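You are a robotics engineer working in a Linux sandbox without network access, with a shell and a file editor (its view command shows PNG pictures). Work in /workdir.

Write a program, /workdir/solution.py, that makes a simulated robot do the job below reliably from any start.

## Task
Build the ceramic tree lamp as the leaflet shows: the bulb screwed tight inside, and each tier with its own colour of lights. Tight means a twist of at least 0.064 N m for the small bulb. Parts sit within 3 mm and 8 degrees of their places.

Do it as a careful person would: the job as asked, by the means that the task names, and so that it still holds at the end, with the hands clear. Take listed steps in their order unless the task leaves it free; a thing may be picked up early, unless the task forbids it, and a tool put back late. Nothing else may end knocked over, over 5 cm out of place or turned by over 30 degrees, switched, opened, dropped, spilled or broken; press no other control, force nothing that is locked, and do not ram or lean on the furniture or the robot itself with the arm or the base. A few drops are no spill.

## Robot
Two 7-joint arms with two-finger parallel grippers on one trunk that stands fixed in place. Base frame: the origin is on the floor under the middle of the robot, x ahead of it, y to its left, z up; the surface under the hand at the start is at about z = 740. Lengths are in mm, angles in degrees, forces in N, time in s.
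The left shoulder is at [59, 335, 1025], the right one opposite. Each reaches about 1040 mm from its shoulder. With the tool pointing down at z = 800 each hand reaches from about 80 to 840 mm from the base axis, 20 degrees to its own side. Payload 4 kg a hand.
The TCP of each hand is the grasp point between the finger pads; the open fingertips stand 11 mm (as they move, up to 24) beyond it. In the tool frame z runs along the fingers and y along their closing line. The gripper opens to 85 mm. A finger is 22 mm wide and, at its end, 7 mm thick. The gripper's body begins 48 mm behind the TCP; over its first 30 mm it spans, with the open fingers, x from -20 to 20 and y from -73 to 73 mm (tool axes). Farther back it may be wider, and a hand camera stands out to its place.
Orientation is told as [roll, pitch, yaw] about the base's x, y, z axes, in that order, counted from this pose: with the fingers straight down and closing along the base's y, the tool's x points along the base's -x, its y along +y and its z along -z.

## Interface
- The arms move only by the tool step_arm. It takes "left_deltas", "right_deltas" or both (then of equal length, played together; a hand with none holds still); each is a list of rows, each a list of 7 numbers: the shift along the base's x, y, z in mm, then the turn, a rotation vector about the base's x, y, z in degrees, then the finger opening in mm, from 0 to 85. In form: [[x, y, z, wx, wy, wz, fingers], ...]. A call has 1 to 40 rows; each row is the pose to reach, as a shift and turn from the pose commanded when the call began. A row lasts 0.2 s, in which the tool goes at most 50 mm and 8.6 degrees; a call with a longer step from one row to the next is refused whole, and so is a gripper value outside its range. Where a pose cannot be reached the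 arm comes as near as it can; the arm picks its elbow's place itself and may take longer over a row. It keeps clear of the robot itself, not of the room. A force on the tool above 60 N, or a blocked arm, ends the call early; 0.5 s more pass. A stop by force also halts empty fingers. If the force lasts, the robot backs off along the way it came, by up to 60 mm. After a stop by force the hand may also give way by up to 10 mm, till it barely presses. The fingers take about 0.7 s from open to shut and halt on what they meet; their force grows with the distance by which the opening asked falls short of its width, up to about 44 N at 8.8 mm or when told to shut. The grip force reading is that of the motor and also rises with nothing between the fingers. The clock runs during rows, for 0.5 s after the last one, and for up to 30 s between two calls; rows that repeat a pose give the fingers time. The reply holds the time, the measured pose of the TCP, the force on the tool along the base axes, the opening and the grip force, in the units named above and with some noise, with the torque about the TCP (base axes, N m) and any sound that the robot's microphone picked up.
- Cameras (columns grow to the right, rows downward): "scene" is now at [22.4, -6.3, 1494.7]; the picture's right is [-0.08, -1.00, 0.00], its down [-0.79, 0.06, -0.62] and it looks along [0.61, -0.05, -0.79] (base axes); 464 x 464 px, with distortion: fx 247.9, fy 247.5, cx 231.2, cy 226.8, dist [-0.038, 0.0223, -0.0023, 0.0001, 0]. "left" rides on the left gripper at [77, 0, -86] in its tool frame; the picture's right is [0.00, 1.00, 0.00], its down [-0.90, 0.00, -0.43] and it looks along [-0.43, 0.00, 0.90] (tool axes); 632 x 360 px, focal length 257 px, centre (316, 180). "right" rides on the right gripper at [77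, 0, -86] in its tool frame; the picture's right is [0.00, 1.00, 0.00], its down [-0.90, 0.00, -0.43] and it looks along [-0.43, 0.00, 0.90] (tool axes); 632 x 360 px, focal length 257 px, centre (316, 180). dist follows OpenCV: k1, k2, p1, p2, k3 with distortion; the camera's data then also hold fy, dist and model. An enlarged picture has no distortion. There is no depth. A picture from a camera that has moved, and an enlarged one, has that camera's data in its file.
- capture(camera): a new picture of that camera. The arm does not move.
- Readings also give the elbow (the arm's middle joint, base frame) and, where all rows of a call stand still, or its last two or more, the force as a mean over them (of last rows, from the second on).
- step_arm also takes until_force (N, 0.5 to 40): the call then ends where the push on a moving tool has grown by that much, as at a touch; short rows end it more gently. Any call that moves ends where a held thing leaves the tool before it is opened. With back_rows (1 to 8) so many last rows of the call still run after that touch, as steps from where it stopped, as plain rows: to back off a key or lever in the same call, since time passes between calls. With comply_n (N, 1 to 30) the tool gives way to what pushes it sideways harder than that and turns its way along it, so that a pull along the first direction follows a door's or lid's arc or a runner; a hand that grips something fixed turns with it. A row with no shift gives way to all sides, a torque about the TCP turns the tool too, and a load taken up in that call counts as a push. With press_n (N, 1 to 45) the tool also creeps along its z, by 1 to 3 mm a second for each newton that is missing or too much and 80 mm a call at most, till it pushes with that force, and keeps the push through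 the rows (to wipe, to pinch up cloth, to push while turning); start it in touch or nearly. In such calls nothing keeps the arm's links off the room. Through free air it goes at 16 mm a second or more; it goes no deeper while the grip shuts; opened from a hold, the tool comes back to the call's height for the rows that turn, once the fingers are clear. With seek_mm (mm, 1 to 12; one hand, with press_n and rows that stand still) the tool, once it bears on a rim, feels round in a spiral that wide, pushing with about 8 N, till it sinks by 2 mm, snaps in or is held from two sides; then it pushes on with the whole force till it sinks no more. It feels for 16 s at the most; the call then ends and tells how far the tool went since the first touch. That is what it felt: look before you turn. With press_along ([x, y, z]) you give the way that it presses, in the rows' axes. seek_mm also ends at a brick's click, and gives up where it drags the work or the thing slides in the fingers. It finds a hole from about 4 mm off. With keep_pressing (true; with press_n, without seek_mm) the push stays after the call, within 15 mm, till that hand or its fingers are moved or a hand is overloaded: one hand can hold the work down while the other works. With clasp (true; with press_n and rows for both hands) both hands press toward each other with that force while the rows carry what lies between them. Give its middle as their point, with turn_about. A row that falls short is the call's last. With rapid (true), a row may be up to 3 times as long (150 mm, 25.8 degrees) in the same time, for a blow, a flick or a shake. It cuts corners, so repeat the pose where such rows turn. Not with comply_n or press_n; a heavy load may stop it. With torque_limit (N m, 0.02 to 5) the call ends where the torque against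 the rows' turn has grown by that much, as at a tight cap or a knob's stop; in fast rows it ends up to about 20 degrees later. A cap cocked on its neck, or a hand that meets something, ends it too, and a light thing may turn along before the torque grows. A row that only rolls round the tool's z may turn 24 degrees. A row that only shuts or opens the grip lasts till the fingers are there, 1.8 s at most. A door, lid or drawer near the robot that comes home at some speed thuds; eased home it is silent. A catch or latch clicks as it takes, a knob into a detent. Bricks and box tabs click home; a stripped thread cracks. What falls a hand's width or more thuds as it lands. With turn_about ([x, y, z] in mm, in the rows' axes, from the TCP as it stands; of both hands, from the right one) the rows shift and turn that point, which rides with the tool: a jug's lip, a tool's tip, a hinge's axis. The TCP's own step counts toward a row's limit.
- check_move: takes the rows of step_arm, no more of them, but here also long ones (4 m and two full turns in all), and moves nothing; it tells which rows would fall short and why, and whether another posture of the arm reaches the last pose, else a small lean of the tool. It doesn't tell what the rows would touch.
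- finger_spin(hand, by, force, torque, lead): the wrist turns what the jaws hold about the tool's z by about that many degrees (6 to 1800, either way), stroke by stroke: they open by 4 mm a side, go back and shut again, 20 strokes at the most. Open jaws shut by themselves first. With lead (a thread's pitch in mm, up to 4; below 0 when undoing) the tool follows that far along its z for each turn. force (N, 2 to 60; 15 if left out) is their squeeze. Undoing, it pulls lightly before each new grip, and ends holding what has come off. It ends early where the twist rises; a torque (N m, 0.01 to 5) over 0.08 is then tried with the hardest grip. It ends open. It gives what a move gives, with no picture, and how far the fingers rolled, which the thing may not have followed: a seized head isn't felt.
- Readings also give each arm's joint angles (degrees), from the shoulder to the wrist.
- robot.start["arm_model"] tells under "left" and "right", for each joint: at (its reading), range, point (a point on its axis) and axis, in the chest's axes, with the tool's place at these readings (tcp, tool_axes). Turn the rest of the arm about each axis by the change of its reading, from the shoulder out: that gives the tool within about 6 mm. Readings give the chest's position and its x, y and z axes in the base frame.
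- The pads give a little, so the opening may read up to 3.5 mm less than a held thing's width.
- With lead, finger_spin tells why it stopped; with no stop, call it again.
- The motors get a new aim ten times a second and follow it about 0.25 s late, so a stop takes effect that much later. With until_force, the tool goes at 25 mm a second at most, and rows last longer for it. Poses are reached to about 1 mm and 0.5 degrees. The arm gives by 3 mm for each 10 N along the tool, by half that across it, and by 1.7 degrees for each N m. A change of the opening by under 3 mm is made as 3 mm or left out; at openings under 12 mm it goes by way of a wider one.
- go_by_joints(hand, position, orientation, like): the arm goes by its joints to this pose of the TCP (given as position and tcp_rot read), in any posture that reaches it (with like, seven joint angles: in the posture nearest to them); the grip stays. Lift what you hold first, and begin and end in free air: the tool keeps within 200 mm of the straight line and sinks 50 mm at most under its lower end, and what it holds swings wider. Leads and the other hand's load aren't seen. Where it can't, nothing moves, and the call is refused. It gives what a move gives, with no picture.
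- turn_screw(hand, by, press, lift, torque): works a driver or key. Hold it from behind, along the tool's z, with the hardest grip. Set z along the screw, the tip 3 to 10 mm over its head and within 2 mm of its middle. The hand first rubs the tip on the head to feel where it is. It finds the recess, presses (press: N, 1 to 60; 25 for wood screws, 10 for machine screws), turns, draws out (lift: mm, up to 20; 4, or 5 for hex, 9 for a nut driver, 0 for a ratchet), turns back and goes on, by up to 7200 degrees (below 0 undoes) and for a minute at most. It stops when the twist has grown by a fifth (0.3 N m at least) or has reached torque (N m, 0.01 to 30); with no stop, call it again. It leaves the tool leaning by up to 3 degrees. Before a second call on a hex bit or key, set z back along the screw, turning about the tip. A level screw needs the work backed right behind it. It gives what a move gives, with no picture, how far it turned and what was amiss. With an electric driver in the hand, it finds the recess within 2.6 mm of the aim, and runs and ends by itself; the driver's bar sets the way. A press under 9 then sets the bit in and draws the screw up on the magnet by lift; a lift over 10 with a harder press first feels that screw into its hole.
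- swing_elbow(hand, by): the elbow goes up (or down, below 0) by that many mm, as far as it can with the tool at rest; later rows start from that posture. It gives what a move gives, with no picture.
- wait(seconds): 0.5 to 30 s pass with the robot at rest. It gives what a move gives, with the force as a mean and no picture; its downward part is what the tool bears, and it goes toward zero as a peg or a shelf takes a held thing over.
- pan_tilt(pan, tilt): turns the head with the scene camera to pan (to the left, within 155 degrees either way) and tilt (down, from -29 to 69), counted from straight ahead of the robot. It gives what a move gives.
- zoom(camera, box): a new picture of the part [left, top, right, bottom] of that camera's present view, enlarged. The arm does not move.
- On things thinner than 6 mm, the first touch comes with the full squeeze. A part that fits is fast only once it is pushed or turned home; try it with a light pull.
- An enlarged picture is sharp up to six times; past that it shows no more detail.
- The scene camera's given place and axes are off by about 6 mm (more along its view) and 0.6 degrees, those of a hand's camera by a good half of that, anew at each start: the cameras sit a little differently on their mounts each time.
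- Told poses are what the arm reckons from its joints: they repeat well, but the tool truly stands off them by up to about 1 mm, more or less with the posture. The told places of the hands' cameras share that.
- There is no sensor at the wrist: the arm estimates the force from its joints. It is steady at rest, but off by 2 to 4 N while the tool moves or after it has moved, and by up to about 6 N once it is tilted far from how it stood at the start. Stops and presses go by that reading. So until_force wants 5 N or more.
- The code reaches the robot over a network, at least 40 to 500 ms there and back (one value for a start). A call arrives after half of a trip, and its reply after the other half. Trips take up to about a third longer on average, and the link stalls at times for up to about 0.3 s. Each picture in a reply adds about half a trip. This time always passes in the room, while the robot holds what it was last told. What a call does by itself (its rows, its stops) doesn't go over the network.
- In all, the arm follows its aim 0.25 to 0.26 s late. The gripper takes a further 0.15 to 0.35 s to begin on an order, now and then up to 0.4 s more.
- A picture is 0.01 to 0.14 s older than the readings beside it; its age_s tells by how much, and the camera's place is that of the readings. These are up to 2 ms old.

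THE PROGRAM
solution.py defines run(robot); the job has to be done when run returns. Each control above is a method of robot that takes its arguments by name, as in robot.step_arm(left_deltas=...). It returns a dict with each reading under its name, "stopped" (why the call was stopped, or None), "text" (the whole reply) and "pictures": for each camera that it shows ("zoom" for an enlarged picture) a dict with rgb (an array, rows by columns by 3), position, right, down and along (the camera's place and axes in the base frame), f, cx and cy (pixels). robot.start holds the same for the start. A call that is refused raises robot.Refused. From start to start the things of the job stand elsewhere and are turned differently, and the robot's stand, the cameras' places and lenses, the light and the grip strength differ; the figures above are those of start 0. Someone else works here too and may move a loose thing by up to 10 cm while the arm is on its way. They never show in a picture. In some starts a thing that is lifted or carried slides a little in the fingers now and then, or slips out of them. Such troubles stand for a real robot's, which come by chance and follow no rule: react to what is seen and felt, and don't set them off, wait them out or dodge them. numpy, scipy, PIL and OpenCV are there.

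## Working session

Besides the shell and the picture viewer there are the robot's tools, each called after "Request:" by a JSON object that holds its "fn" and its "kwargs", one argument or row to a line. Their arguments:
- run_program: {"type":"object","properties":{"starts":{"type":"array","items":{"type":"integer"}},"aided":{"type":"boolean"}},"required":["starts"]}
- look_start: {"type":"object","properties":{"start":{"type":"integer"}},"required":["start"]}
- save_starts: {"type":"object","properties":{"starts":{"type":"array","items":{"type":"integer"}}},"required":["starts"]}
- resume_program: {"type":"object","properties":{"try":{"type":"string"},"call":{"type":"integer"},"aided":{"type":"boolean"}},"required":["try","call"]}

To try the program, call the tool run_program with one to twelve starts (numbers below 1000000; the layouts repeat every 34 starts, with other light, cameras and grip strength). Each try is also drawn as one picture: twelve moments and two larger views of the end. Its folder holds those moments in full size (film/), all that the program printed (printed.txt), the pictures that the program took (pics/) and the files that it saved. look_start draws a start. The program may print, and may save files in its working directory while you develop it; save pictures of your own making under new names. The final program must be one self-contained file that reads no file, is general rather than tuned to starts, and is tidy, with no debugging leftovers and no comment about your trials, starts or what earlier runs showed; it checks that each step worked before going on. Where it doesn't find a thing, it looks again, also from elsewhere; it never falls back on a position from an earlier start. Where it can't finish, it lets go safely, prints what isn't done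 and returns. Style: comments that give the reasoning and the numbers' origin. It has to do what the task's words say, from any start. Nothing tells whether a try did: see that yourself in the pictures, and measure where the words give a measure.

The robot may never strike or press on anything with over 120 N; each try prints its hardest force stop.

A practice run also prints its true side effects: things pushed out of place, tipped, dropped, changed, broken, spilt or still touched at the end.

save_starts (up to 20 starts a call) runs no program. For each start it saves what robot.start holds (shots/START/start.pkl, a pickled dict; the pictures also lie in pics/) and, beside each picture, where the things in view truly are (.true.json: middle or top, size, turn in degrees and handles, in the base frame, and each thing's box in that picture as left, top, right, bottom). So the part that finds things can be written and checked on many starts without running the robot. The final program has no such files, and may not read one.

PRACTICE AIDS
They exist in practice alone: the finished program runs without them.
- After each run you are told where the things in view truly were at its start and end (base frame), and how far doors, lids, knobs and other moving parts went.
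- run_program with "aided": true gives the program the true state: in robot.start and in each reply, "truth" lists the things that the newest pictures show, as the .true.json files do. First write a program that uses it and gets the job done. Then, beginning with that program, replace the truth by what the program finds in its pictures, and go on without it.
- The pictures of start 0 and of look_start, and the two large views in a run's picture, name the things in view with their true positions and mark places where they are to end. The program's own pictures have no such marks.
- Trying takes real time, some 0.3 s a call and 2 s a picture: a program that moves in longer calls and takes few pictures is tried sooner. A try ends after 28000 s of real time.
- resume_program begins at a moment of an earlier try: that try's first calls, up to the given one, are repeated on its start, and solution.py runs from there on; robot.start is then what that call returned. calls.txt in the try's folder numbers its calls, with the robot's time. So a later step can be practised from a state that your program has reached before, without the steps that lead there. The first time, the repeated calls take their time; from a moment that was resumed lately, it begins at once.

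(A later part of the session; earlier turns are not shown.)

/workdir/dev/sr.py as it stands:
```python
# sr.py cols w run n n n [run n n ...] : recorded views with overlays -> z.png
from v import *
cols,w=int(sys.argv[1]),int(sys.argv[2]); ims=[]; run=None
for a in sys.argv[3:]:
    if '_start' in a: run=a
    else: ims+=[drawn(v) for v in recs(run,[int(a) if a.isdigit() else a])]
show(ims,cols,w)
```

```bash
cd /workdir/dev; python3 sr.py 3 600 029_start343 95 96 97 99 107 110; cat src/e_find.py
```

```text
# ---------------------------------------------------------------- finding things in a picture

def find_tray(view, near):
    """The tray by its twelve holes.  The wide hole for the bulb tells its ends apart."""
    def wide_hole(pose):
        hole, rim = (view.sample(view.pale, pose(TRAY_BULB_HOLE + circle(r))[None]).mean() for r in (4, 14))
        return 3 * max(0.0, 1 - hole / max(rim, 1))

    pose, holes = find_pattern(view, standing((*near[:2], TRAY_TOP)), 450, TRAY_HOLE, TRAY_HOLES, wide_hole)
    return pose if len(holes) >= 5 else None


def find_leaflet(view):
    """The leaflet's corners (foot left, foot right, top right, top left): it is the white
    patch with the most green drawn on it, and stands on the table, leaning back."""
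    white, green = view.mask('white'), view.mask('green')
    outlines, _ = cv2.findContours(white, cv2.RETR_EXTERNAL, cv2.CHAIN_APPROX_NONE)
    outlines = [o for o in outlines if cv2.contourArea(o) > 0.02 * white.size]
    if not outlines:
        return None
    points = max(outlines, key=lambda o: green[cv2.drawContours(0 * white, [o], 0, 1, cv2.FILLED) > 0].sum())
    points = np.c_[points[:, 0], np.ones(len(points))]
    sides = []
    for _ in range(4):              # the longest straight runs; other white things may touch it
        lines = np.cross(points[::10], np.roll(points, -120, 0)[::10])
        lines /= np.maximum(np.hypot(*lines[:, :2].T), 1e-9)[:, None]
        on = np.abs(lines @ points.T) < 2.5
        run = points[on[on.sum(1).argmax()], :2]
        du, dv, u, v = cv2.fitLine(run.astype(np.float32), cv2.DIST_HUBER, 0, 0.01, 0.01)[:, 0]
        line = np.array([dv, -du, du * v - dv * u])
        sides.append((line, run.mean(0)))
        points = points[np.abs(points @ line) > 8]
    (top, _), *rest, (foot, _) = sorted(sides, key=lambda side: side[1][1])
    left, right = (line for line, _ in sorted(rest, key=lambda side: side[1][0]))
    uv = np.cross([foot, foot, top, top], [left, right, right, left])
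    uv = uv[:, :2] / uv[:, 2:]
    feet = view.at_height(uv[:2], TABLE)
    along = feet[1] - feet[0]
    up = np.cross(np.cross(*view.rays(uv[[0, 3]])), np.cross(*view.rays(uv[[1, 2]])))    # where the sides meet
    normal = np.cross(along, up)
    rays = view.rays(uv)
    corners = view.camera.p + rays * ((feet[0] - view.camera.p) @ normal / (rays @ normal))[:, None]
    return corners if 200 < norm(along) < 500 and 100 < corners[2:, 2].mean() - TABLE < 450 else None


def read_colours(view, corners):
    """The colours of the lights for the large, medium and small tier.  The leaflet has a heading
    and three rows of four steps; steps 4, 6 and 8 show the new lights in their upper half."""
    def amount(colour, step):
        row, column = divmod(step - 1, 4)
        across, down = np.meshgrid(0.02 + 0.24 * (column + np.linspace(0.1, 0.98, 80)),
                                   0.105 + 0.29 * (row + np.linspace(0, 0.6, 50)))
        points = corners[3] + across[..., None] * (corners[2] - corners[3]) + down[..., None] * (corners[0] - corners[3])
        return int(view.sample(masks[colour], points).sum())

    masks = {colour: view.mask(colour) for colour in LIGHTS}
    return max(itertools.permutations(LIGHTS), key=lambda order: sum(map(amount, order, (4, 6, 8))))


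def fit_on_level(view, mask, thing):
    """Fits a part's outline by sliding and turning it on its level.  Returns the part and the overlap."""
    pose, pivot = thing.pose, thing.middle
    turns = thing.kind == 'star' or pose.tilt > 20
    pieces = thing.shape.pieces[:3] if thing.kind in TIERS else thing.shape.pieces
    if thing.kind in ('star', 'bulb', *LIGHTS) and pose.tilt < 20 and pose.p[2] > TABLE + 4:
        pieces = pieces[1:]                             # its stem or thread is in a hole

    def pose_of(x):
        R = about('z', x[2] if turns else 0)
        return Frame(pivot + (x[0], x[1], 0) + R @ (pose.p - pivot), R @ pose.R)

    pose, overlap = fit_outline(view, mask, pieces, pose_of, np.array([15.0, 15.0, 30.0][:3 if turns else 2]))
    return Thing(thing.kind, pose), overlap


def identify(view, mask, uv, kinds, tray):
    """Which of these kinds of part shows at a pixel, and how it rests on the table or the tray.
    Returns the part and how well its outline overlaps the mask."""
    def resting(kind, R, level):
        shape = SHAPES[kind]
        foot = level - (np.vstack(shape.pieces) @ R[2]).min()
        offset = R[:, 2] * shape.height * (0.6 if kind in ('star', *LIGHTS) else 0.4 if kind in TIERS else 0.5)
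        return Thing(kind, Frame(view.at_height(uv, foot + offset[2]) - offset, R))

    def trial(kind, R):
        thing = resting(kind, R, TABLE)
        over_tray = resting(kind, R, TRAY_TOP - STEM * (thing.pose.tilt < 20))
        if kind in ('star', 'bulb', *LIGHTS) and np.all(np.abs(tray.inverse()(over_tray.middle)[:2]) < (185, 40)):
            thing = over_tray
        return fit_on_level(view, mask, thing)

    upright = [trial(kind, about('z', tray.yaw + way)) for kind in kinds if kind != 'bulb'
               for way in ((0, 60, 120) if kind == 'star' else (0,))]
    thing, overlap = max(upright, key=lambda fit: fit[1], default=(None, 0.0))
    if thing and thing.kind == 'star' and norm(tray(TRAY_STAR_HOLE) - thing.pose(STEM * UP)) < 10:
        return Thing('star', standing(tray(TRAY_STAR_HOLE) - STEM * UP, thing.pose.yaw)), max(overlap, 0.7)
    if overlap < 0.85:
        fallen = [trial(kind, about('z', way) @ SHAPES[kind].fallen) for kind in kinds
                  if SHAPES[kind].fallen is not None for way in range(0, 360, 60)]
        other, better = max(fallen, key=lambda fit: fit[1], default=(None, 0.0))
        if better > overlap + 0.08:
            return other, better
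    return thing, overlap


def fit_tier(view, kind, near, within):
    """A level tier by the holes of its sockets."""
    pattern = SHAPES[kind].holes
    pose, holes = find_pattern(view, standing(near.p + pattern[0, 2] * UP), SHAPES[kind].radius + within, HOLE,
                               pattern, lambda pose: 1 - norm(pose.p - near.p) / within)
    if pose is None or norm(pose.p - near.p) > within:
        return None
    return standing(pose.p, near.yaw + wrap(pose.yaw - near.yaw, 90))


def fit_base(view, near, within):
    """The base by its dark socket or, with the bulb in that, by its rim."""
    top = find_hole(view, standing(near.p + 46 * UP), SOCKET, within)
    if top is not None:
        return turn_of_base(view, standing(top - 46 * UP, near.yaw))
    rim = fit_ring(view, standing(near.p + 20 * UP), 60.5, dark_inside=False)
    return None if rim is None else turn_of_base(view, standing(rim - 20 * UP, near.yaw))


def turn_of_base(view, near):
    """The base's pose with its turn set right, but for quarter turns, by the faint edges of its square boss."""
    top = near.p + 46 * UP
    along, out = np.meshgrid(np.linspace(-17, 17, 35), np.arange(18, 28, 0.4))
    side = np.stack([out, along, 0 * out], -1)

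    def edges(yaw):
        levels = [view.sample(view.pale, standing(top, yaw + 90 * k)(side)) for k in range(4)]
        return sum(np.abs(np.median(level[2:] - level[:-2], axis=1)).max() for level in levels)

    yaws = np.arange(-45, 45)
    scores = np.array([edges(near.yaw + yaw) for yaw in yaws])
    peak = np.maximum(scores - (scores.max() + np.median(scores)) / 2, 0)
    return standing(near.p, near.yaw + np.angle(peak @ np.exp(4j * np.radians(yaws)), deg=True) / 4)


def fit_tip(view, near, within):
    """The tip by the hole in its white cap.  Eight lobes give its turn but for 45 degrees; the square
    recess underneath lies as the square in that hole does, which has green slivers along its sides."""
    top = find_hole(view, standing(near.p + 42 * UP), CAP_HOLE, within)
    if top is None:
        return None
    ways = circle(1, count=96)

    def wave(image, middle, radii, count):
        ring = view.sample(image, middle + ways * radii[:, None, None]).mean(0)
        return np.angle(ring @ (ways[:, :2] @ (1, 1j)) ** count, deg=True) / count

    r, g, b = view.channels
    lobes = wave((view.mask('green') == 1).astype(np.float32), top - 39 * UP, np.linspace(22, 28, 13), 8)
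    square = wave((g - r) / (g + r + 30), top - 0.5 * UP, np.linspace(2.8, 3.8, 6), 4)
    return standing(top - 42 * UP, near.yaw + wrap(square + wrap(lobes - square, 45) - near.yaw, 90))


def fit_exactly(view, thing, within):
    """A part's pose by its holes or else by its edges, or None.  A light's colour is guide enough.
    Shade may hide half of the bulb from its mask, so that is looked for widely and either way round."""
    def slide(pose, along, across, turn):
        axes = about('z', bearing(pose.R[:, 2]) if pose.tilt > 20 else pose.yaw)
        return fit_by_edges(view, Thing(thing.kind, pose), axes, [(-along, along), (-across, across), *[(0, 0)] * 3, (-turn, turn)])

    if thing.kind in ('bulb', 'star'):
        pose = thing.pose
        if thing.kind == 'bulb':
            ends = (nudged(thing, np.eye(3), np.array([0, 0, 0, 0, 0, turn])) for turn in (0, 180))
            pose = max((slide(end, 15, 4.5, 8) for end in ends), key=lambda fit: fit[1])[0]
        pose, fit = slide(pose, 6, 2.4, 4)
        return pose if fit > 0.47 else None
    if thing.kind in LIGHTS:
        return None
    if thing.kind in TIERS:
        return fit_tier(view, thing.kind, thing.pose, within)
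    return (fit_base if thing.kind == 'base' else fit_tip)(view, thing.pose, within)


def shows_switch(view, side):
    """Whether the base has its black switch on this frame's x axis; None if that wall faces away."""
    def wall(angles):
        return side(np.array([[62 * heading(angle) + z * UP for angle in angles] for z in (8, 9, 10, 11)]))

    switch, beside = wall(range(-4, 4)), wall((-17, -15, -13, 11, 13, 15))
    if unit(view.camera.p - switch[0, 4]) @ side.R[:, 0] < 0.1 or not view.shows(beside).all():
        return None
    return bool(np.median(view.sample(view.pale, switch)) < 0.45 * np.median(view.sample(view.pale, beside)))


def nudged(thing, axes, x):
    """The part's pose, shifted along the axes by x[:3] and turned about them, at its grip, by x[3:]."""
    pivot, R = thing.pose(thing.shape.grip * UP), turned(axes @ x[3:])
    return Frame(pivot + axes @ x[:3] + R @ (thing.pose.p - pivot), R @ thing.pose.R)


def fit_by_holes(view, thing, axes, spread):
    """Nudges a tier or the tip, by about `spread`, onto its holes, which a picture gives to
    about 0.25.  Returns the pose and how many holes were seen."""
    found = [(hole, find_hole(view, standing(thing.pose(hole)), thing.shape.bore, 8)) for hole in thing.shape.holes]
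    found = [(hole, view.project(seen)) for hole, seen in found if seen is not None]

    def misses(x):
        pose = nudged(thing, axes, x)
        off = [(view.project(pose(hole)) - uv) / view.scale(pose(hole)) for hole, uv in found]
        return np.r_[np.ravel(off) / 0.25, x / spread]

    return nudged(thing, axes, least_squares(misses, np.zeros(6), loss='soft_l1').x), len(found)


def fit_by_edges(view, thing, axes, ranges):
    """Nudges a small part within the six ranges till its outline lies on the picture's edges: these parts
    mirror what is round them, so their colour is no exact guide.  Returns the pose and the fit, 0 to 1."""
    x = np.zeros(6)
    coarse = [np.arange(low, high + 0.01, step) for (low, high), step in zip(ranges, (0.3, 0.3, 0.3, 2, 2, 2))]
    fine = [np.linspace(-0.75, 0.75, 7) * (steps[1] - steps[0]) if len(steps) > 1 else [0] for steps in coarse]
    for steps in (coarse, fine):
        pose = nudged(thing, axes, x)
        points, normals = contour(view, Thing(thing.kind, pose).pieces, 0.7)
        seen = view.shows(points)
        if seen.sum() < 20:
            return thing.pose, 0.0
        points, normals = pose.inverse()(points[seen]), normals[seen]
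        shifts, turns = (x[i:i + 3] + np.array(list(itertools.product(*steps[i:i + 3]))) for i in (0, 3))
        fits = np.array([edge_strength(view, nudged(thing, axes, np.r_[0, 0, 0, turn])(points)
                                       + (shifts @ axes.T)[:, None], normals) for turn in turns])
        # Parts seldom turn in the fingers, so a turn has to fit plainly better.
        i, j = np.unravel_index((fits - 0.02 * np.abs(turns).sum(1, keepdims=True)).argmax(), fits.shape)
        x = np.r_[shifts[j], turns[i]]
    return nudged(thing, axes, x), float(fits[i, j])
```

View /workdir/dev/z.png

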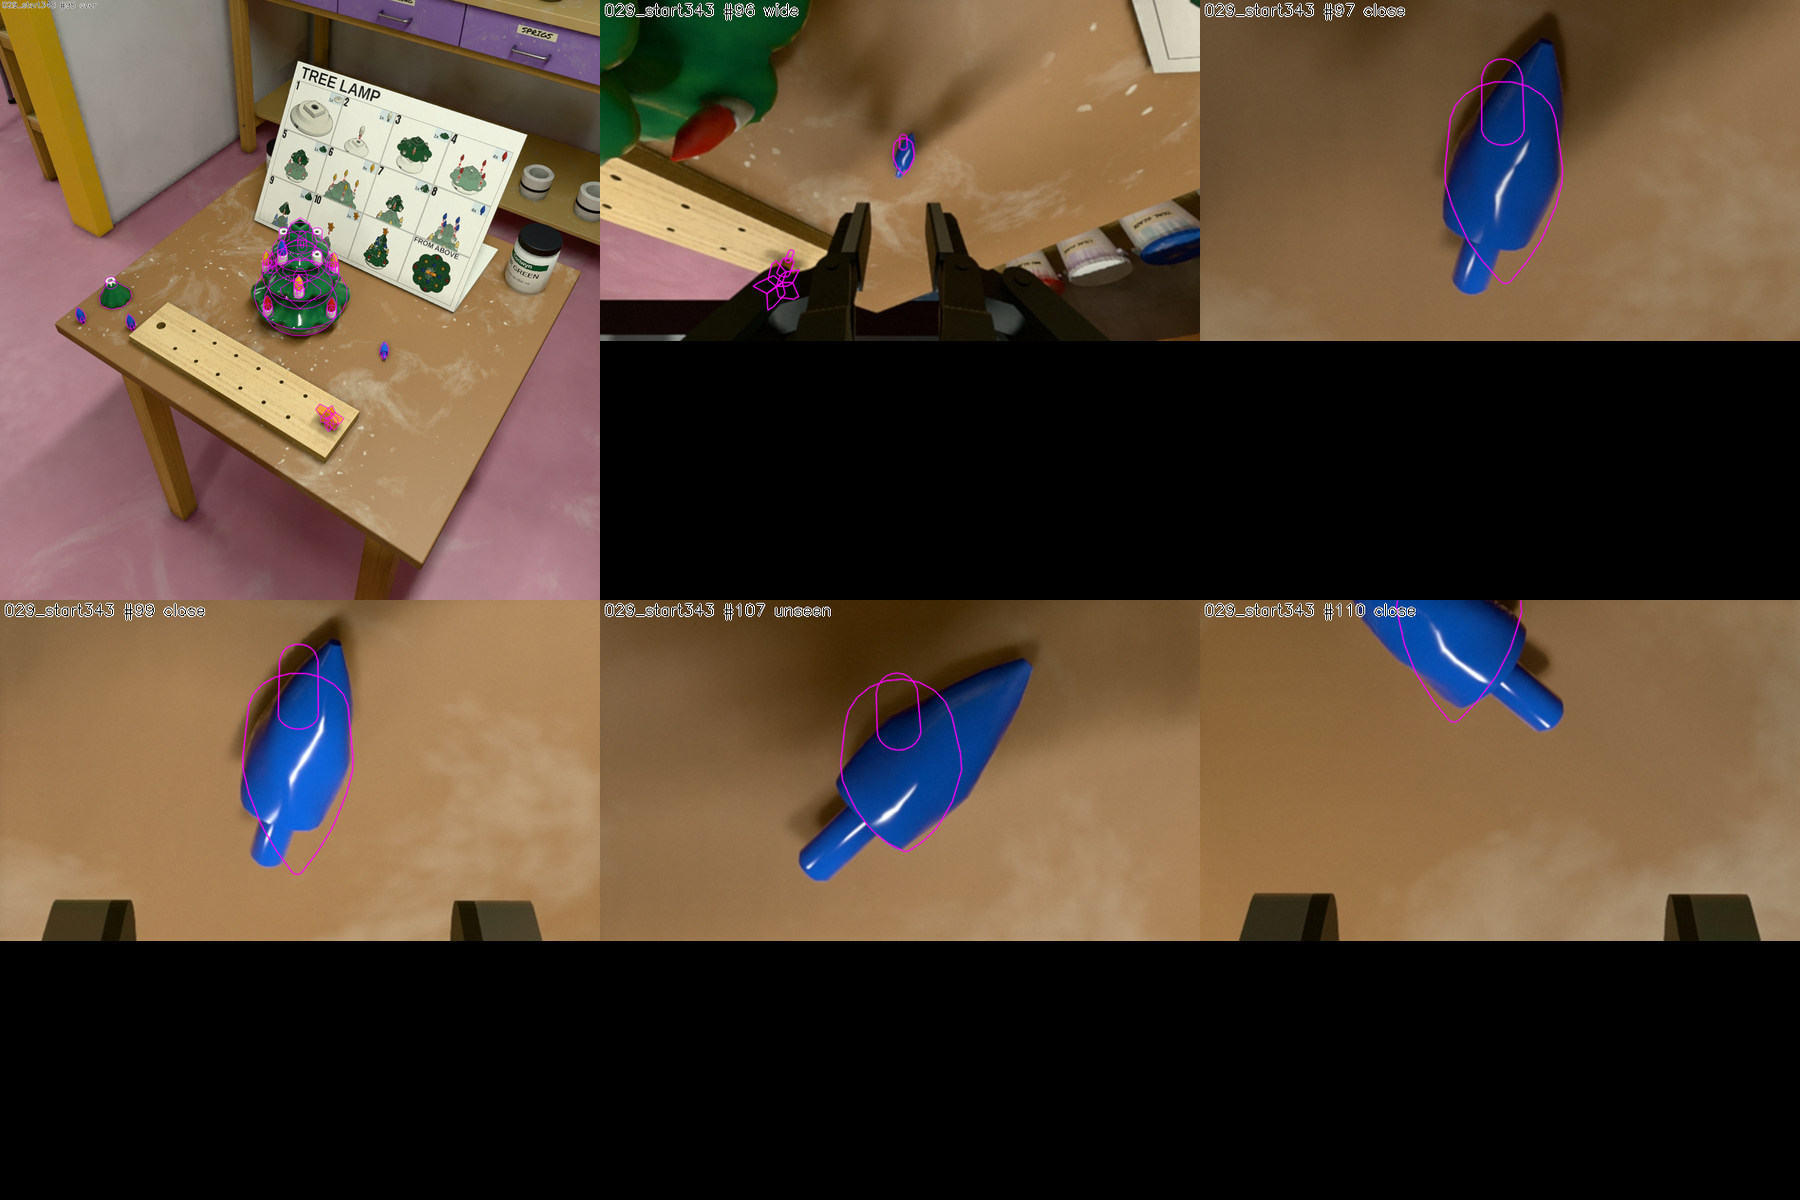

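```bash
cd /workdir/dev; cat src/b_view.py
```

```text
# ---------------------------------------------------------------- pictures

Bore = collections.namedtuple('Bore', 'radius cap', defaults=(0.0,))     # a round hole; the radius of a pale cap round it
UNKNOWN = 2                         # in a mask: neither the colour nor its absence can be seen here


def white_of(rgb):
    """A camera's colour cast, from the palest pixels that are not burnt out: the leaflet and the base."""
    pixels = rgb.reshape(-1, 3).astype(np.float32)
    pixels = pixels[pixels.max(1) < 253]
    white = pixels[pixels.min(1) >= np.percentile(pixels.min(1), 98.5)].mean(0)
    return white / white[1]


class View:
    """A picture without distortion and the camera that took it, which truly sits at `fix` in its told frame."""

    def __init__(self, picture, fix=Frame(), white=1.0):
        self.rgb, self.white = np.asarray(picture['rgb']), white
        self.size = np.array(self.rgb.shape[1::-1])
        self.told = Frame(picture['position'], np.array([picture[k] for k in ('right', 'down', 'along')]).T)
        self.camera = self.told * fix
        self.f = float(picture['f'])
        self.middle = np.array([picture['cx'], picture['cy']]) - 0.5        # pixel 0 spans 0 to 1
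        self.hidden = np.zeros(self.rgb.shape[:2], np.uint8)                # what the hand covers

    def project(self, points):
        seen = (np.asarray(points, float) - self.camera.p) @ self.camera.R
        return self.f * seen[..., :2] / np.maximum(seen[..., 2:], 1) + self.middle

    def rays(self, uv):
        uv = (np.asarray(uv, float) - self.middle) / self.f
        return np.concatenate([uv, np.ones_like(uv[..., :1])], -1) @ self.camera.R.T

    def at_height(self, uv, z):
        rays = self.rays(uv)
        return self.camera.p + rays * (z - self.camera.p[2]) / np.minimum(rays[..., 2:], -1e-3)

    def scale(self, point):
        """Pixels to the mm at that point."""
        return self.f / max(1.0, (point - self.camera.p) @ self.camera.R[:, 2])

    def shows(self, points):
        uv = self.project(points)
        inside = np.all((uv > 0) & (uv < self.size - 1), axis=-1)
        u, v = np.moveaxis(np.clip(uv, 0, self.size - 1).astype(int), -1, 0)
        return inside & (self.hidden[v, u] == 0)

    def sample(self, image, points):
        """The image's values at a two-dimensional array of points."""
        return cv2.remap(image, self.project(points).astype(np.float32), None, cv2.INTER_LINEAR)

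    def tint(self, points):
        """The middling colour at a two-dimensional array of points, with green as 1."""
        colour = np.median(self.sample(self.rgb, points)[self.shows(points)], axis=0)
        return colour / colour[1]

    def paint(self, image, pieces, value, wider=0):
        """Paints the outlines of convex pieces into an image of the picture's size."""
        for piece in pieces:
            ahead = (piece - self.camera.p) @ self.camera.R[:, 2] - 25      # what is nearer than 25 is cut off
            if ahead.max() <= 0:
                continue
            cuts = [(piece[i] * ahead[j] - piece[j] * ahead[i]) / (ahead[j] - ahead[i])
                    for i in np.flatnonzero(ahead <= 0) for j in np.flatnonzero(ahead > 0)]
            outline = cv2.convexHull(self.project(np.vstack([piece[ahead > 0], *cuts])).astype(np.int32))
            cv2.fillConvexPoly(image, outline, value)
            if wider:
                cv2.polylines(image, [outline], True, value, 2 * int(wider) + 1)

    def channels(self):
        return np.moveaxis(cv2.GaussianBlur(self.rgb.astype(np.float32), (0, 0), 0.8) / self.white, 2, 0) + 2

    def pale(self):
        """Bright for white and for wood, dark for holes and strong colours."""
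        return np.ascontiguousarray(np.minimum(self.channels[0], self.channels[1]))

    def slopes(self):
        """The relative change of each colour from pixel to pixel, along u and along v."""
        levels = cv2.GaussianBlur(np.log(self.rgb.astype(np.float32) + 20), (0, 0), 1.3)
        return np.gradient(levels, axis=1), np.gradient(levels, axis=0)

    def mask(self, colour):
        """Where the picture has this colour.  The bounds are ratios, which shade hardly changes,
        and lie midway between the parts' colours and those of the table and the tray."""
        r, g, b = self.channels
        bright = np.percentile(r[::4, ::4], 85)
        found = {'red': lambda: (r > 2.1 * g) & (r > 2.3 * b) & (r > 0.2 * bright),
                 'blue': lambda: (b > 1.4 * g) & (b > 1.5 * r) & (b > 0.12 * bright),
                 'yellow': lambda: (g > 0.5 * r) & (g < r) & (((r + g) / 2 - 2 * b > 0.28 * bright)
                                                              | (g < 0.74 * r) & (b < 0.39 * r) & (r > 0.8 * bright)),
                 'green': lambda: (g > 1.2 * r) & (g > 1.15 * b) & (g > 0.07 * bright),
                 'white': lambda: (b > 0.78 * r) & (abs(g - r) < 0.16 * g) & (g > 0.6 * bright)}[colour]()
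        return np.where(self.hidden, UNKNOWN, found).astype(np.uint8)


def plane_grid(frame, half, step):
    """Points on a square in the frame's xy plane: rows along y, columns along x."""
    line = np.arange(-round(half / step), round(half / step) + 1) * step
    x, y = np.meshgrid(line, line)
    return frame(np.stack([x, y, 0 * x], -1))


def hole_map(view, grid, step, radius):
    """How much each point of the grid looks like a dark hole with a pale rim all round, 0 to 1."""
    flat = view.sample(view.pale, grid)
    reach = math.ceil(1.9 * radius / step)
    y, x = np.mgrid[-reach:reach + 1, -reach:reach + 1] * step
    rim = (np.hypot(x, y) > 1.3 * radius) & (np.hypot(x, y) < 1.9 * radius)

    def mean(region):
        return cv2.filter2D(flat, -1, region.astype(np.float32) / region.sum())

    rims = np.min([mean(rim & (side >= 0)) for side in (x, -x, y, -y)], axis=0)
    return np.maximum(rims - mean(np.hypot(x, y) < 0.85 * radius), 0) / (rims + 25) * view.shows(grid)


def fit_ring(view, frame, radius, dark_inside=True):
    """The middle of a round edge near the frame's origin and in its xy plane, or None."""
    span = min(0.4 * radius, 6)
    ways, radii = circle(1, count=48), radius + np.linspace(-span, span, 41)
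    middle = np.zeros(3)
    for _ in range(3):
        spokes = frame(middle + ways[:, None] * radii[:, None])
        rise = np.gradient(cv2.GaussianBlur(view.sample(view.pale, spokes), (7, 1), 0), axis=1)
        rise *= 1 if dark_inside else -1
        edge = radii[rise.argmax(1)]
        usable = (rise.max(1) > 0.25 * np.percentile(rise.max(1), 75)) & view.shows(spokes).all(1)
        terms, slop = np.c_[ways[:, :2], np.ones(48)], 0.1 * span + 0.3 / view.scale(frame.p)
        weight = usable * 1.0
        for width in (6, 4, 2, 1, 1):
            x, y, size = np.linalg.lstsq(terms * weight[:, None], edge * weight, rcond=None)[0]
            miss = np.abs(terms @ (x, y, size) - edge)
            weight = usable / (1 + (miss / (width * slop)) ** 2)
        middle = middle + (x, y, 0)
    if np.mean(usable & (miss < 1.5 * slop)) < 0.6 or abs(size - radius) > 0.55 * span:
        return None
    return frame(middle)


def find_hole(view, frame, bore, within):
    """The middle of a dark round hole up to `within` from the frame's origin, or None."""
    step = bore.radius / 5
    grid = plane_grid(frame, within + 2 * bore.radius, step)
    score = hole_map(view, grid, step, bore.radius) * (np.linalg.norm(grid - frame.p, axis=-1) <= within)
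    if score.max() < 0.25:
        return None
    rough = Frame(grid.reshape(-1, 3)[score.argmax()], frame.R)
    middle = fit_ring(view, rough, bore.radius)
    if middle is None and bore.cap:                 # a glint may wipe out the hole's edge
        middle = fit_ring(view, rough, bore.cap, dark_inside=False)
    return middle


def fit_outline(view, mask, pieces, pose_of, spread):
    """Fits the outline of convex pieces to a mask.  pose_of(x) is their pose for the unknowns
    x, which are expected within `spread` of 0.  Returns the pose and the overlap, 0 to 1."""
    first = pose_of(np.zeros(len(spread)))
    corners = view.project(first(np.vstack(pieces)))
    span = np.ptp(corners, axis=0).max()
    low = np.maximum(corners.min(0) - 0.3 * span, 0).astype(int)
    high = np.minimum(corners.max(0) + 0.3 * span, view.size).astype(int)
    if (high - low).min() < 4:
        return first, 0.0
    cell = max(1.0, span / 48)                      # 48 cells along the thing are plenty
    size = np.maximum(2, (high - low) / cell).astype(int)
    seen, hidden = (cv2.resize((mask[low[1]:high[1], low[0]:high[0]] == value).astype(np.float32), tuple(size),
                               interpolation=cv2.INTER_AREA) for value in (1, UNKNOWN))
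    cells = (np.argwhere(hidden < 0.2)[:, ::-1] + 0.5) * (high - low) / size + low - 0.5

    def depth(pose):
        """How far each cell lies outside the outline, in cells."""
        nearest = np.full(len(cells), np.inf)
        for piece in pieces:
            uv = view.project(pose(piece))
            hull = uv[cv2.convexHull(uv.astype(np.float32), returnPoints=False)[:, 0]]
            sides = np.roll(hull, -1, 0) - hull
            normals = sides[:, ::-1] * (1, -1) / np.maximum(np.hypot(*sides.T), 1e-9)[:, None]
            nearest = np.minimum(nearest, (cells @ normals.T - (hull * normals).sum(1)).max(1))
        return nearest / cell

    if len(cells) < 20:
        return first, 0.0
    x = np.zeros(len(spread))
    for blur in (3.0, 0.8):
        soft = cv2.GaussianBlur(seen, (0, 0), blur) / (cv2.GaussianBlur(1 - hidden, (0, 0), blur) + 1e-3)
        soft = soft[hidden < 0.2]
        x = least_squares(lambda x: np.r_[0.5 - 0.5 * np.tanh(0.85 * depth(pose_of(x)) / blur) - soft, x / spread],
                          x, x_scale=spread, max_nfev=12, ftol=1e-3).x
    inside, seen = depth(pose_of(x)) < 0, seen[hidden < 0.2]
    return pose_of(x), float(seen[inside].sum() / max(inside.sum() + seen[~inside].sum(), 12))


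def contour(view, pieces, spacing):
    """Points along the joint outline of convex pieces, with its normals in the picture."""
    hulls = [piece[cv2.convexHull(view.project(piece).astype(np.float32), returnPoints=False)[:, 0]] for piece in pieces]
    outlines = [view.project(hull).astype(np.float32) for hull in hulls]
    points, normals = [], []
    for hull, outline in zip(hulls, outlines):
        ring = np.vstack([hull, hull[:1]])
        length = np.r_[0, np.cumsum(np.linalg.norm(np.diff(view.project(ring), axis=0), axis=1))]
        steps = np.arange(0, length[-1], spacing * view.scale(hull[0]))
        here, ahead = (np.array([np.interp(steps + k, length, axis) for axis in ring.T]).T for k in (0, 1))
        for point, uv, onward in zip(here, view.project(here), view.project(ahead)):
            if all(cv2.pointPolygonTest(other, tuple(uv), True) < -1 for other in outlines if other is not outline):
                points.append(point)
                normals.append(unit(onward - uv)[::-1] * (1, -1))
    return np.array(points), np.array(normals)


def edge_strength(view, points, normals):
    """How well each row of points lies on edges with these normals, 0 to 1; hidden points count as 0.3."""
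    along_u, along_v = (view.sample(slope, points) for slope in view.slopes)
    across = np.linalg.norm(along_u * normals[:, :1] + along_v * normals[:, 1:], axis=-1)
    along = np.linalg.norm(along_v * normals[:, :1] - along_u * normals[:, 1:], axis=-1)
    strength = np.maximum(across - along, 0)
    return np.where(view.shows(points), strength / (strength + 0.06), 0.3).mean(-1)


def find_pattern(view, frame, half, bore, pattern, merit):
    """Looks for a pattern of dark holes up to `half` from the frame, in its xy plane.  Of the
    poses that fit, the one with the most holes plus merit(pose) wins.  Returns it, fitted to the
    holes' exact middles, and those by their number in the pattern; or None and no holes."""
    step = bore.radius / 4
    grid = plane_grid(frame, half, step)
    score = hole_map(view, grid, step, bore.radius)
    spots = grid[(score > 0.3) & (score == cv2.dilate(score, np.ones((13, 13), np.uint8)))]
    apart = cdist(pattern, pattern)
    pitch = apart[apart > 0].min()
    best, pose = 0, None
    for i, j in np.argwhere(abs(cdist(spots, spots) - pitch) < 1 + 0.04 * pitch):
        for k, m in np.argwhere(abs(apart - pitch) < 0.1) if i < j else ():
            R = about('z', bearing(spots[j] - spots[i]) - bearing(pattern[m] - pattern[k]))
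            trial = Frame((spots[i] + spots[j] - R @ (pattern[k] + pattern[m])) / 2, R)
            value = np.exp(-(cdist(trial(pattern), spots).min(1) / 5) ** 2).sum()
            if value + 3 > best and (value := value + merit(trial)) > best:
                best, pose = value, trial
    if pose is None:
        return None, {}
    holes = {k: find_hole(view, standing(p), bore, 5) for k, p in enumerate(pose(pattern))}
    holes = {k: p for k, p in holes.items() if p is not None}
    if len(holes) < 2:
        return None, {}
    model, seen = pattern[list(holes)], np.array(list(holes.values()))
    a, b = (points[:, :2] @ (1, 1j) for points in (model - model.mean(0), seen - seen.mean(0)))
    R = about('z', np.angle(np.vdot(a, b), deg=True))
    return Frame(seen.mean(0) - R @ model.mean(0), R), holes


def blobs(mask, least):
    """The connected parts of a mask with at least that many pixels, as (u, v) lists, largest first."""
    count, labels, stats, _ = cv2.connectedComponentsWithStats(mask)
    large = sorted((i for i in range(1, count) if stats[i, 4] >= least), key=lambda i: -stats[i, 4])
    return [np.argwhere(labels == i)[:, ::-1] for i in large]


def filled(mask):
    """The mask without its holes."""
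    outlines, _ = cv2.findContours(mask, cv2.RETR_EXTERNAL, cv2.CHAIN_APPROX_SIMPLE)
    return cv2.drawContours(np.zeros_like(mask), outlines, -1, 1, cv2.FILLED)
```

```bash
cd /workdir; grep -v "  feel \[" runs/029_start372/log.txt | sed -n '9,62p' | cut -c1-200; echo; grep -n -e spin -e base -e TROUBLE runs/029_start351/log.txt | cut -c1-150; echo; grep -e stopover -e take runs/029_start373/log.txt | cut -c1-130 | head -30; cd dev; python3 sr.py 4 480 029_start372 5 6 7 8 9 11 12 13
```

```text
   89 switch 130.29
   89 == step bulb after call 50
   89 take bulb right 7.92 [80.9 -16.0 -0.0] [719.5 -306.8 770.6] 21.60 16.00
  100   #3 wide
  100   #4 close (0.95 True) [-2.1 -0.8 0.0] -2.53
  108   #5 gripped 0.57 [-0.0 -0.6 0.0] [0.0 0.0 0.0] 22.00
  110 put bulb [682.8 -189.2 777.0] [300.0 74.2 0.3]
  122   #6 hover 0.09 [-0.0 0.7 -7.4] [0.0 0.0 0.0] 19.60
  122   #7 mouth None
  124   #8 hover 0.08 [0.0 1.0 -7.6] [0.0 0.0 0.0] 19.60
Trying again: the bulb does not go home.
  192 TROUBLE ([675.1 -173.5 829.2] 19.20)
  193 == step bulb after call 122
  193 put bulb [682.8 -189.2 777.0] [300.0 74.2 0.3]
  196   #9 hover 0.09 [0.0 1.0 -4.6] [0.0 0.0 0.0] 19.20
  196   #10 mouth None
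  199   #11 hover 0.07 [0.0 0.8 -5.8] [0.0 0.0 0.0] 19.20
Trying again: the bulb does not go home.
  267 TROUBLE ([675.7 -173.3 828.5] 19.20)
  268 put bulb [621.1 -394.8 750.9] [254.7 -15.8 -0.0]
  275   #12 hover 0.57 [0.0 0.1 -9.5] [-0.0 -2.0 0.0] 19.20
  289   #13 over 18
  289 == step bulb after call 201
  289 take bulb right 7.99 [251.0 -16.0 -0.0] [607.6 -433.6 770.6] 21.60 16.00
  306   #14 wide
  306   #15 close (0.77 True) [-2.3 0.7 0.0] 3.75
  315   #16 gripped 0.55 [-0.2 -0.2 0.0] [0.0 0.0 0.0] 21.30
  317 put bulb [682.8 -189.2 777.0] [300.1 74.1 -0.0]
  323   #17 hover 0.73 [0.0 -0.1 1.7] [0.0 0.0 0.0] 21.30
  323   #18 mouth [0.8 0.3 0.0]
  332 == step large after call 220
  373   spin [683.9 -187.2 828.0] 13.20 360.00 None
  405   spin [683.6 -185.9 825.6] 13.20 360.00 None
  413   spin [683.2 -186.0 825.1] -87.00 100.00 None
  418   spin [683.2 -186.2 825.3] -99.00 12.00 None
  423   spin [683.6 -186.1 824.3] -110.70 12.00 None
  429   spin [683.2 -186.2 825.1] -122.60 12.00 None
  434   spin [683.1 -186.1 825.1] -134.70 12.00 None
  440   spin [682.9 -186.0 825.1] -147.00 12.00 None
  445   spin [682.9 -185.6 825.4] -158.50 12.00 None
  463   spin [682.8 -186.4 825.5] -101.50 1.00 the twist at the wrist rose to the torque asked for
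  474   spin [682.5 -186.4 825.6] -104.40 1.00 the twist at the wrist rose to the torque asked for
  487   #19 base [682.9 -185.2 740.0] -146.57
  487 == step large after call 242
  487 take large tier right 4.78 [50.8 32.0 -0.0] [838.4 -99.8 812.1] 40 16.00
  491   #20 wide
  491   #21 close (0.92 True) [-0.2 0.1 0.0] -0.09
  497   #22 gripped 4 [-0.0 -0.1 -0.0] [-0.1 0.0 -0.1] 40.10
  499 put large tier [682.9 -185.2 774.0] [303.5 32.0 0.3]
  506   #23 hover 4 [-0.3 0.2 -0.2] [0.1 0.1 -0.0] 40.10
  519   #24 seated 4 [-0.1 -0.8 0.2] 0.27 [-0.1 -0.8 0.0] 0.02
  519 == step red after call 264
  519 take red light right 2.02 [0.0 8.0 -0.0] [664.1 95.3 780.0] 12.40 16.00
  531   #25 wide

2:   26 == step base after call 9
7:   82 == step base after call 42
8:   96   #2 base [467.3 266.6 740.0] -91.56
29:  249   spin [464.8 270.5 827.8] 170.50 360.00 None
30:  281   spin [464.8 270.8 825.9] 170.40 360.00 None
31:  295   spin [465.4 270.7 825.0] 130.50 100.00 None
32:  308   spin [465.0 271.4 825.1] 179.60 12.00 None
33:  314   spin [465.0 271.5 825.1] 167.40 12.00 None
34:  319   spin [465.0 271.5 825.0] 155.40 12.00 None
35:  325   spin [465.1 271.5 825.0] 143.40 12.00 None
36:  338   spin [464.8 271.4 824.7] -173.50 12.00 None
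37:  344   spin [464.6 271.7 824.6] 174.20 12.00 None
38:  349   spin [464.7 271.8 824.7] 162.50 12.00 None
39:  356   spin [465.3 271.4 824.7] 150.30 12.00 None
40:  362   spin [464.9 271.7 824.8] 138.20 12.00 None
41:  381   spin [464.9 271.5 825.0] -164.70 1.00 the twist at the wrist rose to the torque asked for
42:  393   spin [464.6 271.2 825.2] -168.40 1.00 the twist at the wrist rose to the torque asked for
43:  407   #12 base [465.3 271.1 740.0] -135.49
51:  422 TROUBLE ([523.3 442.7 842.8] 0.00)
53:  423 TROUBLE ([523.2 442.7 842.6] 0.00)

  153 stopover; direct 12.01
  153 take bulb right 5.39 [12.7 0.0 -0.0] [485.9 150.0 769.6] 12.60 16.00
  213 take bulb right 6.73 [15.0 -8.0 -0.0] [562.3 -51.2 769.2] 21.60 16.00
  410 take large tier left 2.82 [304.9 16.0 -0.0] [786.0 74.9 812.2] 40 16.00
  451 take red light left 0.81 [315.0 0.0 -0.0] [496.1 -103.8 780.2] 12.40 16.00
  482 take red light right 2.68 [15.0 -8.0 -0.0] [260.8 -140.6 780.0] 12.40 16.00
  530 take red light left 3.82 [360.0 -8.0 -0.0] [679.1 295.6 778.0] 12.40 16.00
  574 stopover; direct 7.16
  574 take red light left 1.25 [15.0 0.0 -0.0] [648.5 223.4 781.7] 12.40 16.00
  612 take red light right 2.37 [45.0 -4.0 -0.0] [548.8 117.2 788.6] 12.40 16.00
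  654 take medium tier right 0.10 [43.5 0.0 -0.0] [512.9 -225.7 811.8] 31 16.00
  687 take yellow light right 0.97 [360.0 0.0 -0.0] [623.9 54.5 780.2] 12.40 16.00
  723 take yellow light right 0.98 [15.0 0.0 -0.0] [396.4 -232.8 780.2] 12.40 16.00
  756 take yellow light right 1.06 [345.0 0.0 -0.0] [339.8 -24.3 780.2] 12.40 16.00
  792 stopover; direct 10.41
  792 take yellow light left 1.88 [345.0 0.0 -0.0] [591.3 237.9 781.7] 12.40 16.00
  837 take yellow light right 2.37 [45.0 4.0 -0.0] [546.4 115.1 788.6] 12.40 16.00
  877 take small tier right 0.14 [52.4 0.0 -0.0] [324.8 -179.5 810.5] 20 16.00
  910 take blue light right 1.30 [45.0 0.0 -0.0] [307.7 -71.8 780.2] 12.40 16.00
  946 take blue light right 1.67 [135.0 0.0 -0.0] [462.3 87.5 780.2] 12.40 16.00
  987 stopover; direct 7.85
  987 take blue light left 1.89 [360.0 0.0 -0.0] [706.6 271.9 781.7] 12.40 16.00
 1037 take blue light right 3.57 [45.0 4.0 -0.0] [455.3 23.9 788.6] 12.40 16.00
 1080 stopover; direct None
 1080 take blue light left 2.73 [45.0 0.0 -0.0] [677.0 179.3 781.7] 12.40 16.00
 1130 take blue light right 3.57 [45.0 4.0 -0.0] [455.6 23.8 788.6] 12.40 16.00
 1178 take tip left 2.79 [322.0 16.0 -0.0] [724.9 217.2 794.9] 18.00 16.00
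 1225 take star right 1.72 [44.0 -8.0 -0.0] [404.3 -57.3 797.5] 12.00 16.00
```

View /workdir/dev/z.png

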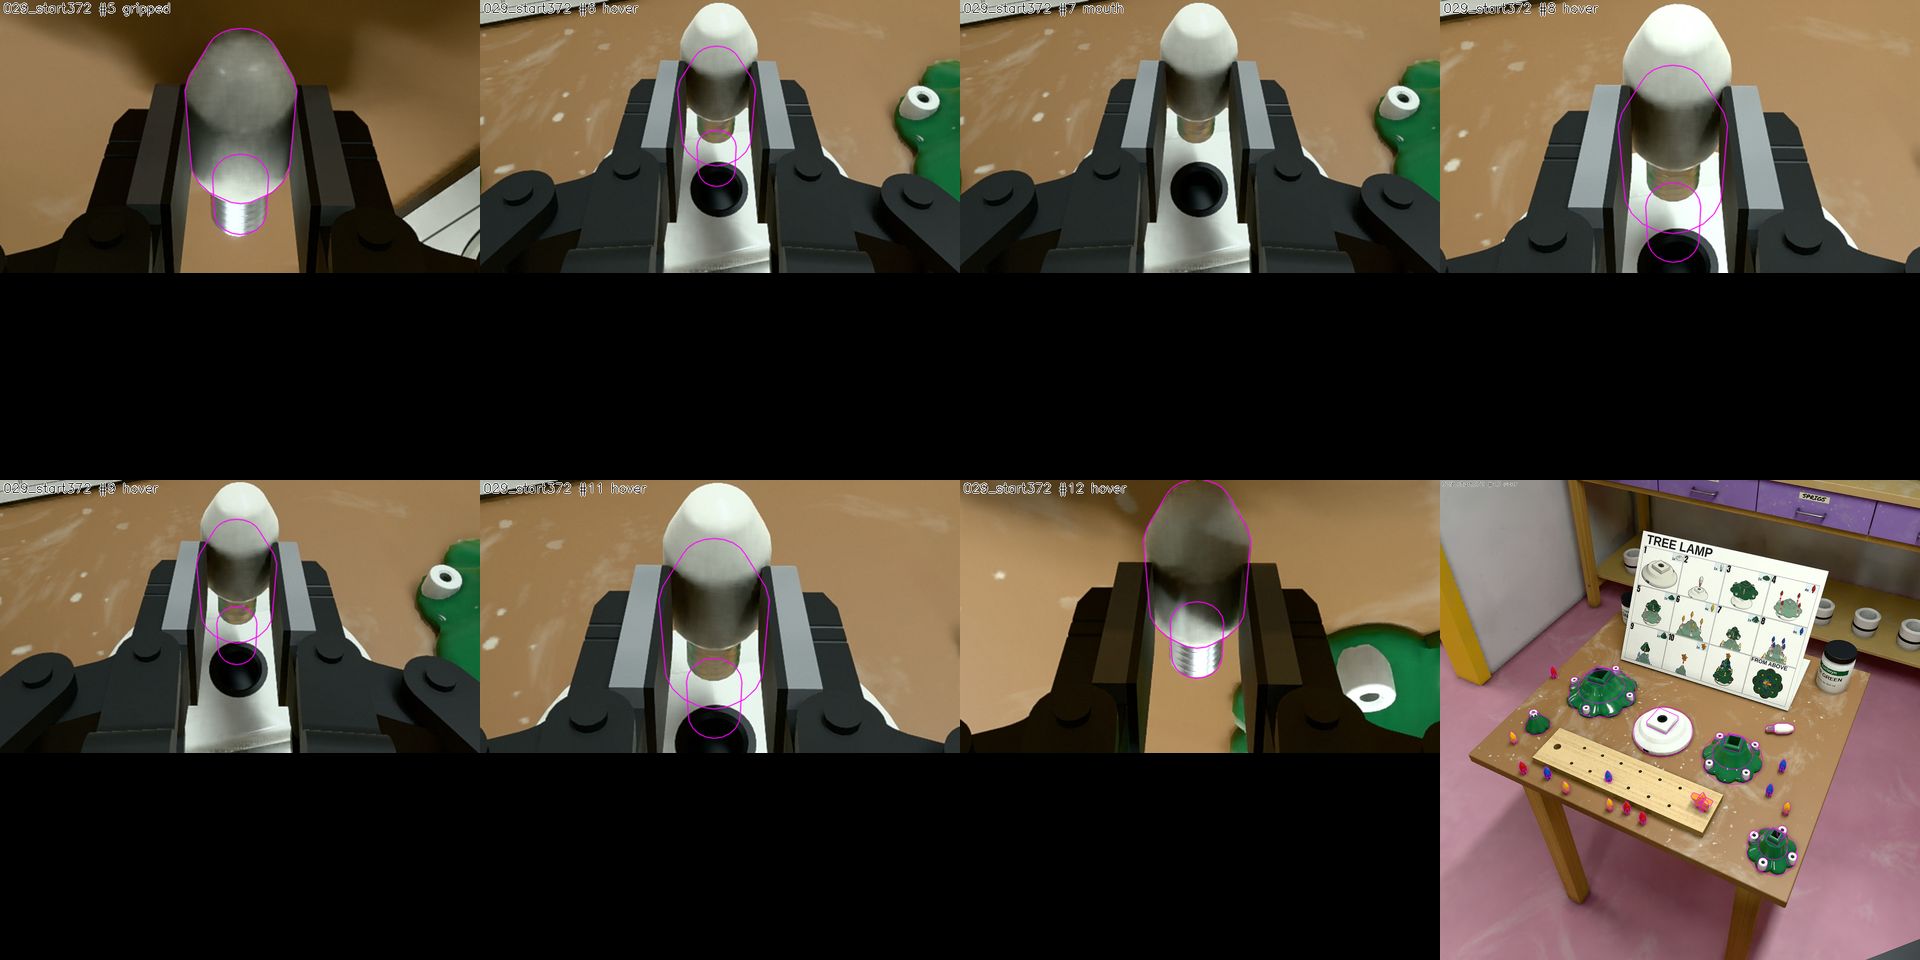

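```bash
cd /workdir/dev; grep -n "tilt > 20\|tilt < 20" src/*.py | cut -c1-190; cat sum.py; cat sr.py
```

```text
src/e_find.py:64:    turns = thing.kind == 'star' or pose.tilt > 20
src/e_find.py:66:    if thing.kind in ('star', 'bulb', *LIGHTS) and pose.tilt < 20 and pose.p[2] > TABLE + 4:
src/e_find.py:88:        over_tray = resting(kind, R, TRAY_TOP - STEM * (thing.pose.tilt < 20))
src/e_find.py:164:        axes = about('z', bearing(pose.R[:, 2]) if pose.tilt > 20 else pose.yaw)
src/h_plan.py:24:    if pose.tilt < 20:
src/h_plan.py:92:            for wider, risk in SPREADS[:2 + (thing.pose.tilt > 20)]:
src/i_hands.py:106:        if thing.kind == 'star' and thing.pose.tilt < 20:       # the pads turn its faces to lie on them
src/j_put.py:140:        points, known, lying = self.obstacles(thing), {}, thing.pose.tilt > 20
src/j_put.py:163:            for aside in self.seats_aside(other, other.pose.tilt > 20):
src/j_put.py:176:            things = [thing for thing in self.loose if thing.kind == kind and (thing.pose.tilt > 20) == lying]
src/j_put.py:200:        if kind != 'bulb' and all(thing.pose.tilt > 20 for thing in things):
src/k_build.py:205:            say('ready', self.colours, [str(t) for t in self.loose if t.pose.tilt > 20], len(self.loose))  #D
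# sum.py RUNPREFIX : short digest of logs
import sys,glob,re
for f in sorted(glob.glob(f'/workdir/runs/{sys.argv[1]}*/log.txt')):
    L=open(f).read().split('\n'); out=[]; step=''
    for i,l in enumerate(L):
        if '== step' in l: step=l.split()[3]+'@'+l.split()[-1]
        m=re.search(r'hover (\S+) \[(.*?)\] \[(.*?)\]',l)
        if m:
            d=[float(x) for x in m[2].split()]; r=[float(x) for x in m[3].split()]
            if float(m[1])<.5 or max(map(abs,d))>2.2 or max(map(abs,r))>1.5: out.append(f'{step} {l[6:70].strip()}')
        m=re.search(r'(gripped) (\S+) ',l)
        if m and float(m[2])<.5: out.append(f'{step} {l[6:50].strip()}')
        m=re.search(r'#(\d+) placed (\S+) (\S+)',l)
        if m and float(m[2])<.65: out.append(f'{step} {l[6:80].strip()}')
        if 'feel' in l and '[0.0 0.0 0.0] stop' not in l: out.append(f'{step} feel {l.split("]")[0].split("[")[1]} {l.split(" [")[-2].split()[-1]}')
        if any(k in l for k in ('Trying','Given up','HEARD','STOP','REACH','straighten','make room','unseen','search','unscrew','mouth2 None')): out.append(f'{step} {l.strip()[:130]}')
        if ' end ' in l and '()' not in l: out.append(l)
        if 'take ' in l and float(re.search(r'(left|right) (\S+)',l)[2])>8.5: out.append(f'{step} {l[6:60]}')
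    end=[l for l in L if 'END' in l]
    print(f.split('/')[-2],'BUILT' if 'The lamp is built.' in L else 'NOT BUILT',end[0] if end else 'CRASH', 'stopovers',sum('stopover' in l for l in L),'cal',[l.split()[-1][:4] for l in L if 'calibration' in l])
    for o in out[:int(sys.argv[2]) if len(sys.argv)>2 else 14]: print('    ',o)
# sr.py cols w run n n n [run n n ...] : recorded views with overlays -> z.png
from v import *
cols,w=int(sys.argv[1]),int(sys.argv[2]); ims=[]; run=None
for a in sys.argv[3:]:
    if '_start' in a: run=a
    else: ims+=[drawn(v) for v in recs(run,[int(a) if a.isdigit() else a])]
show(ims,cols,w)
```

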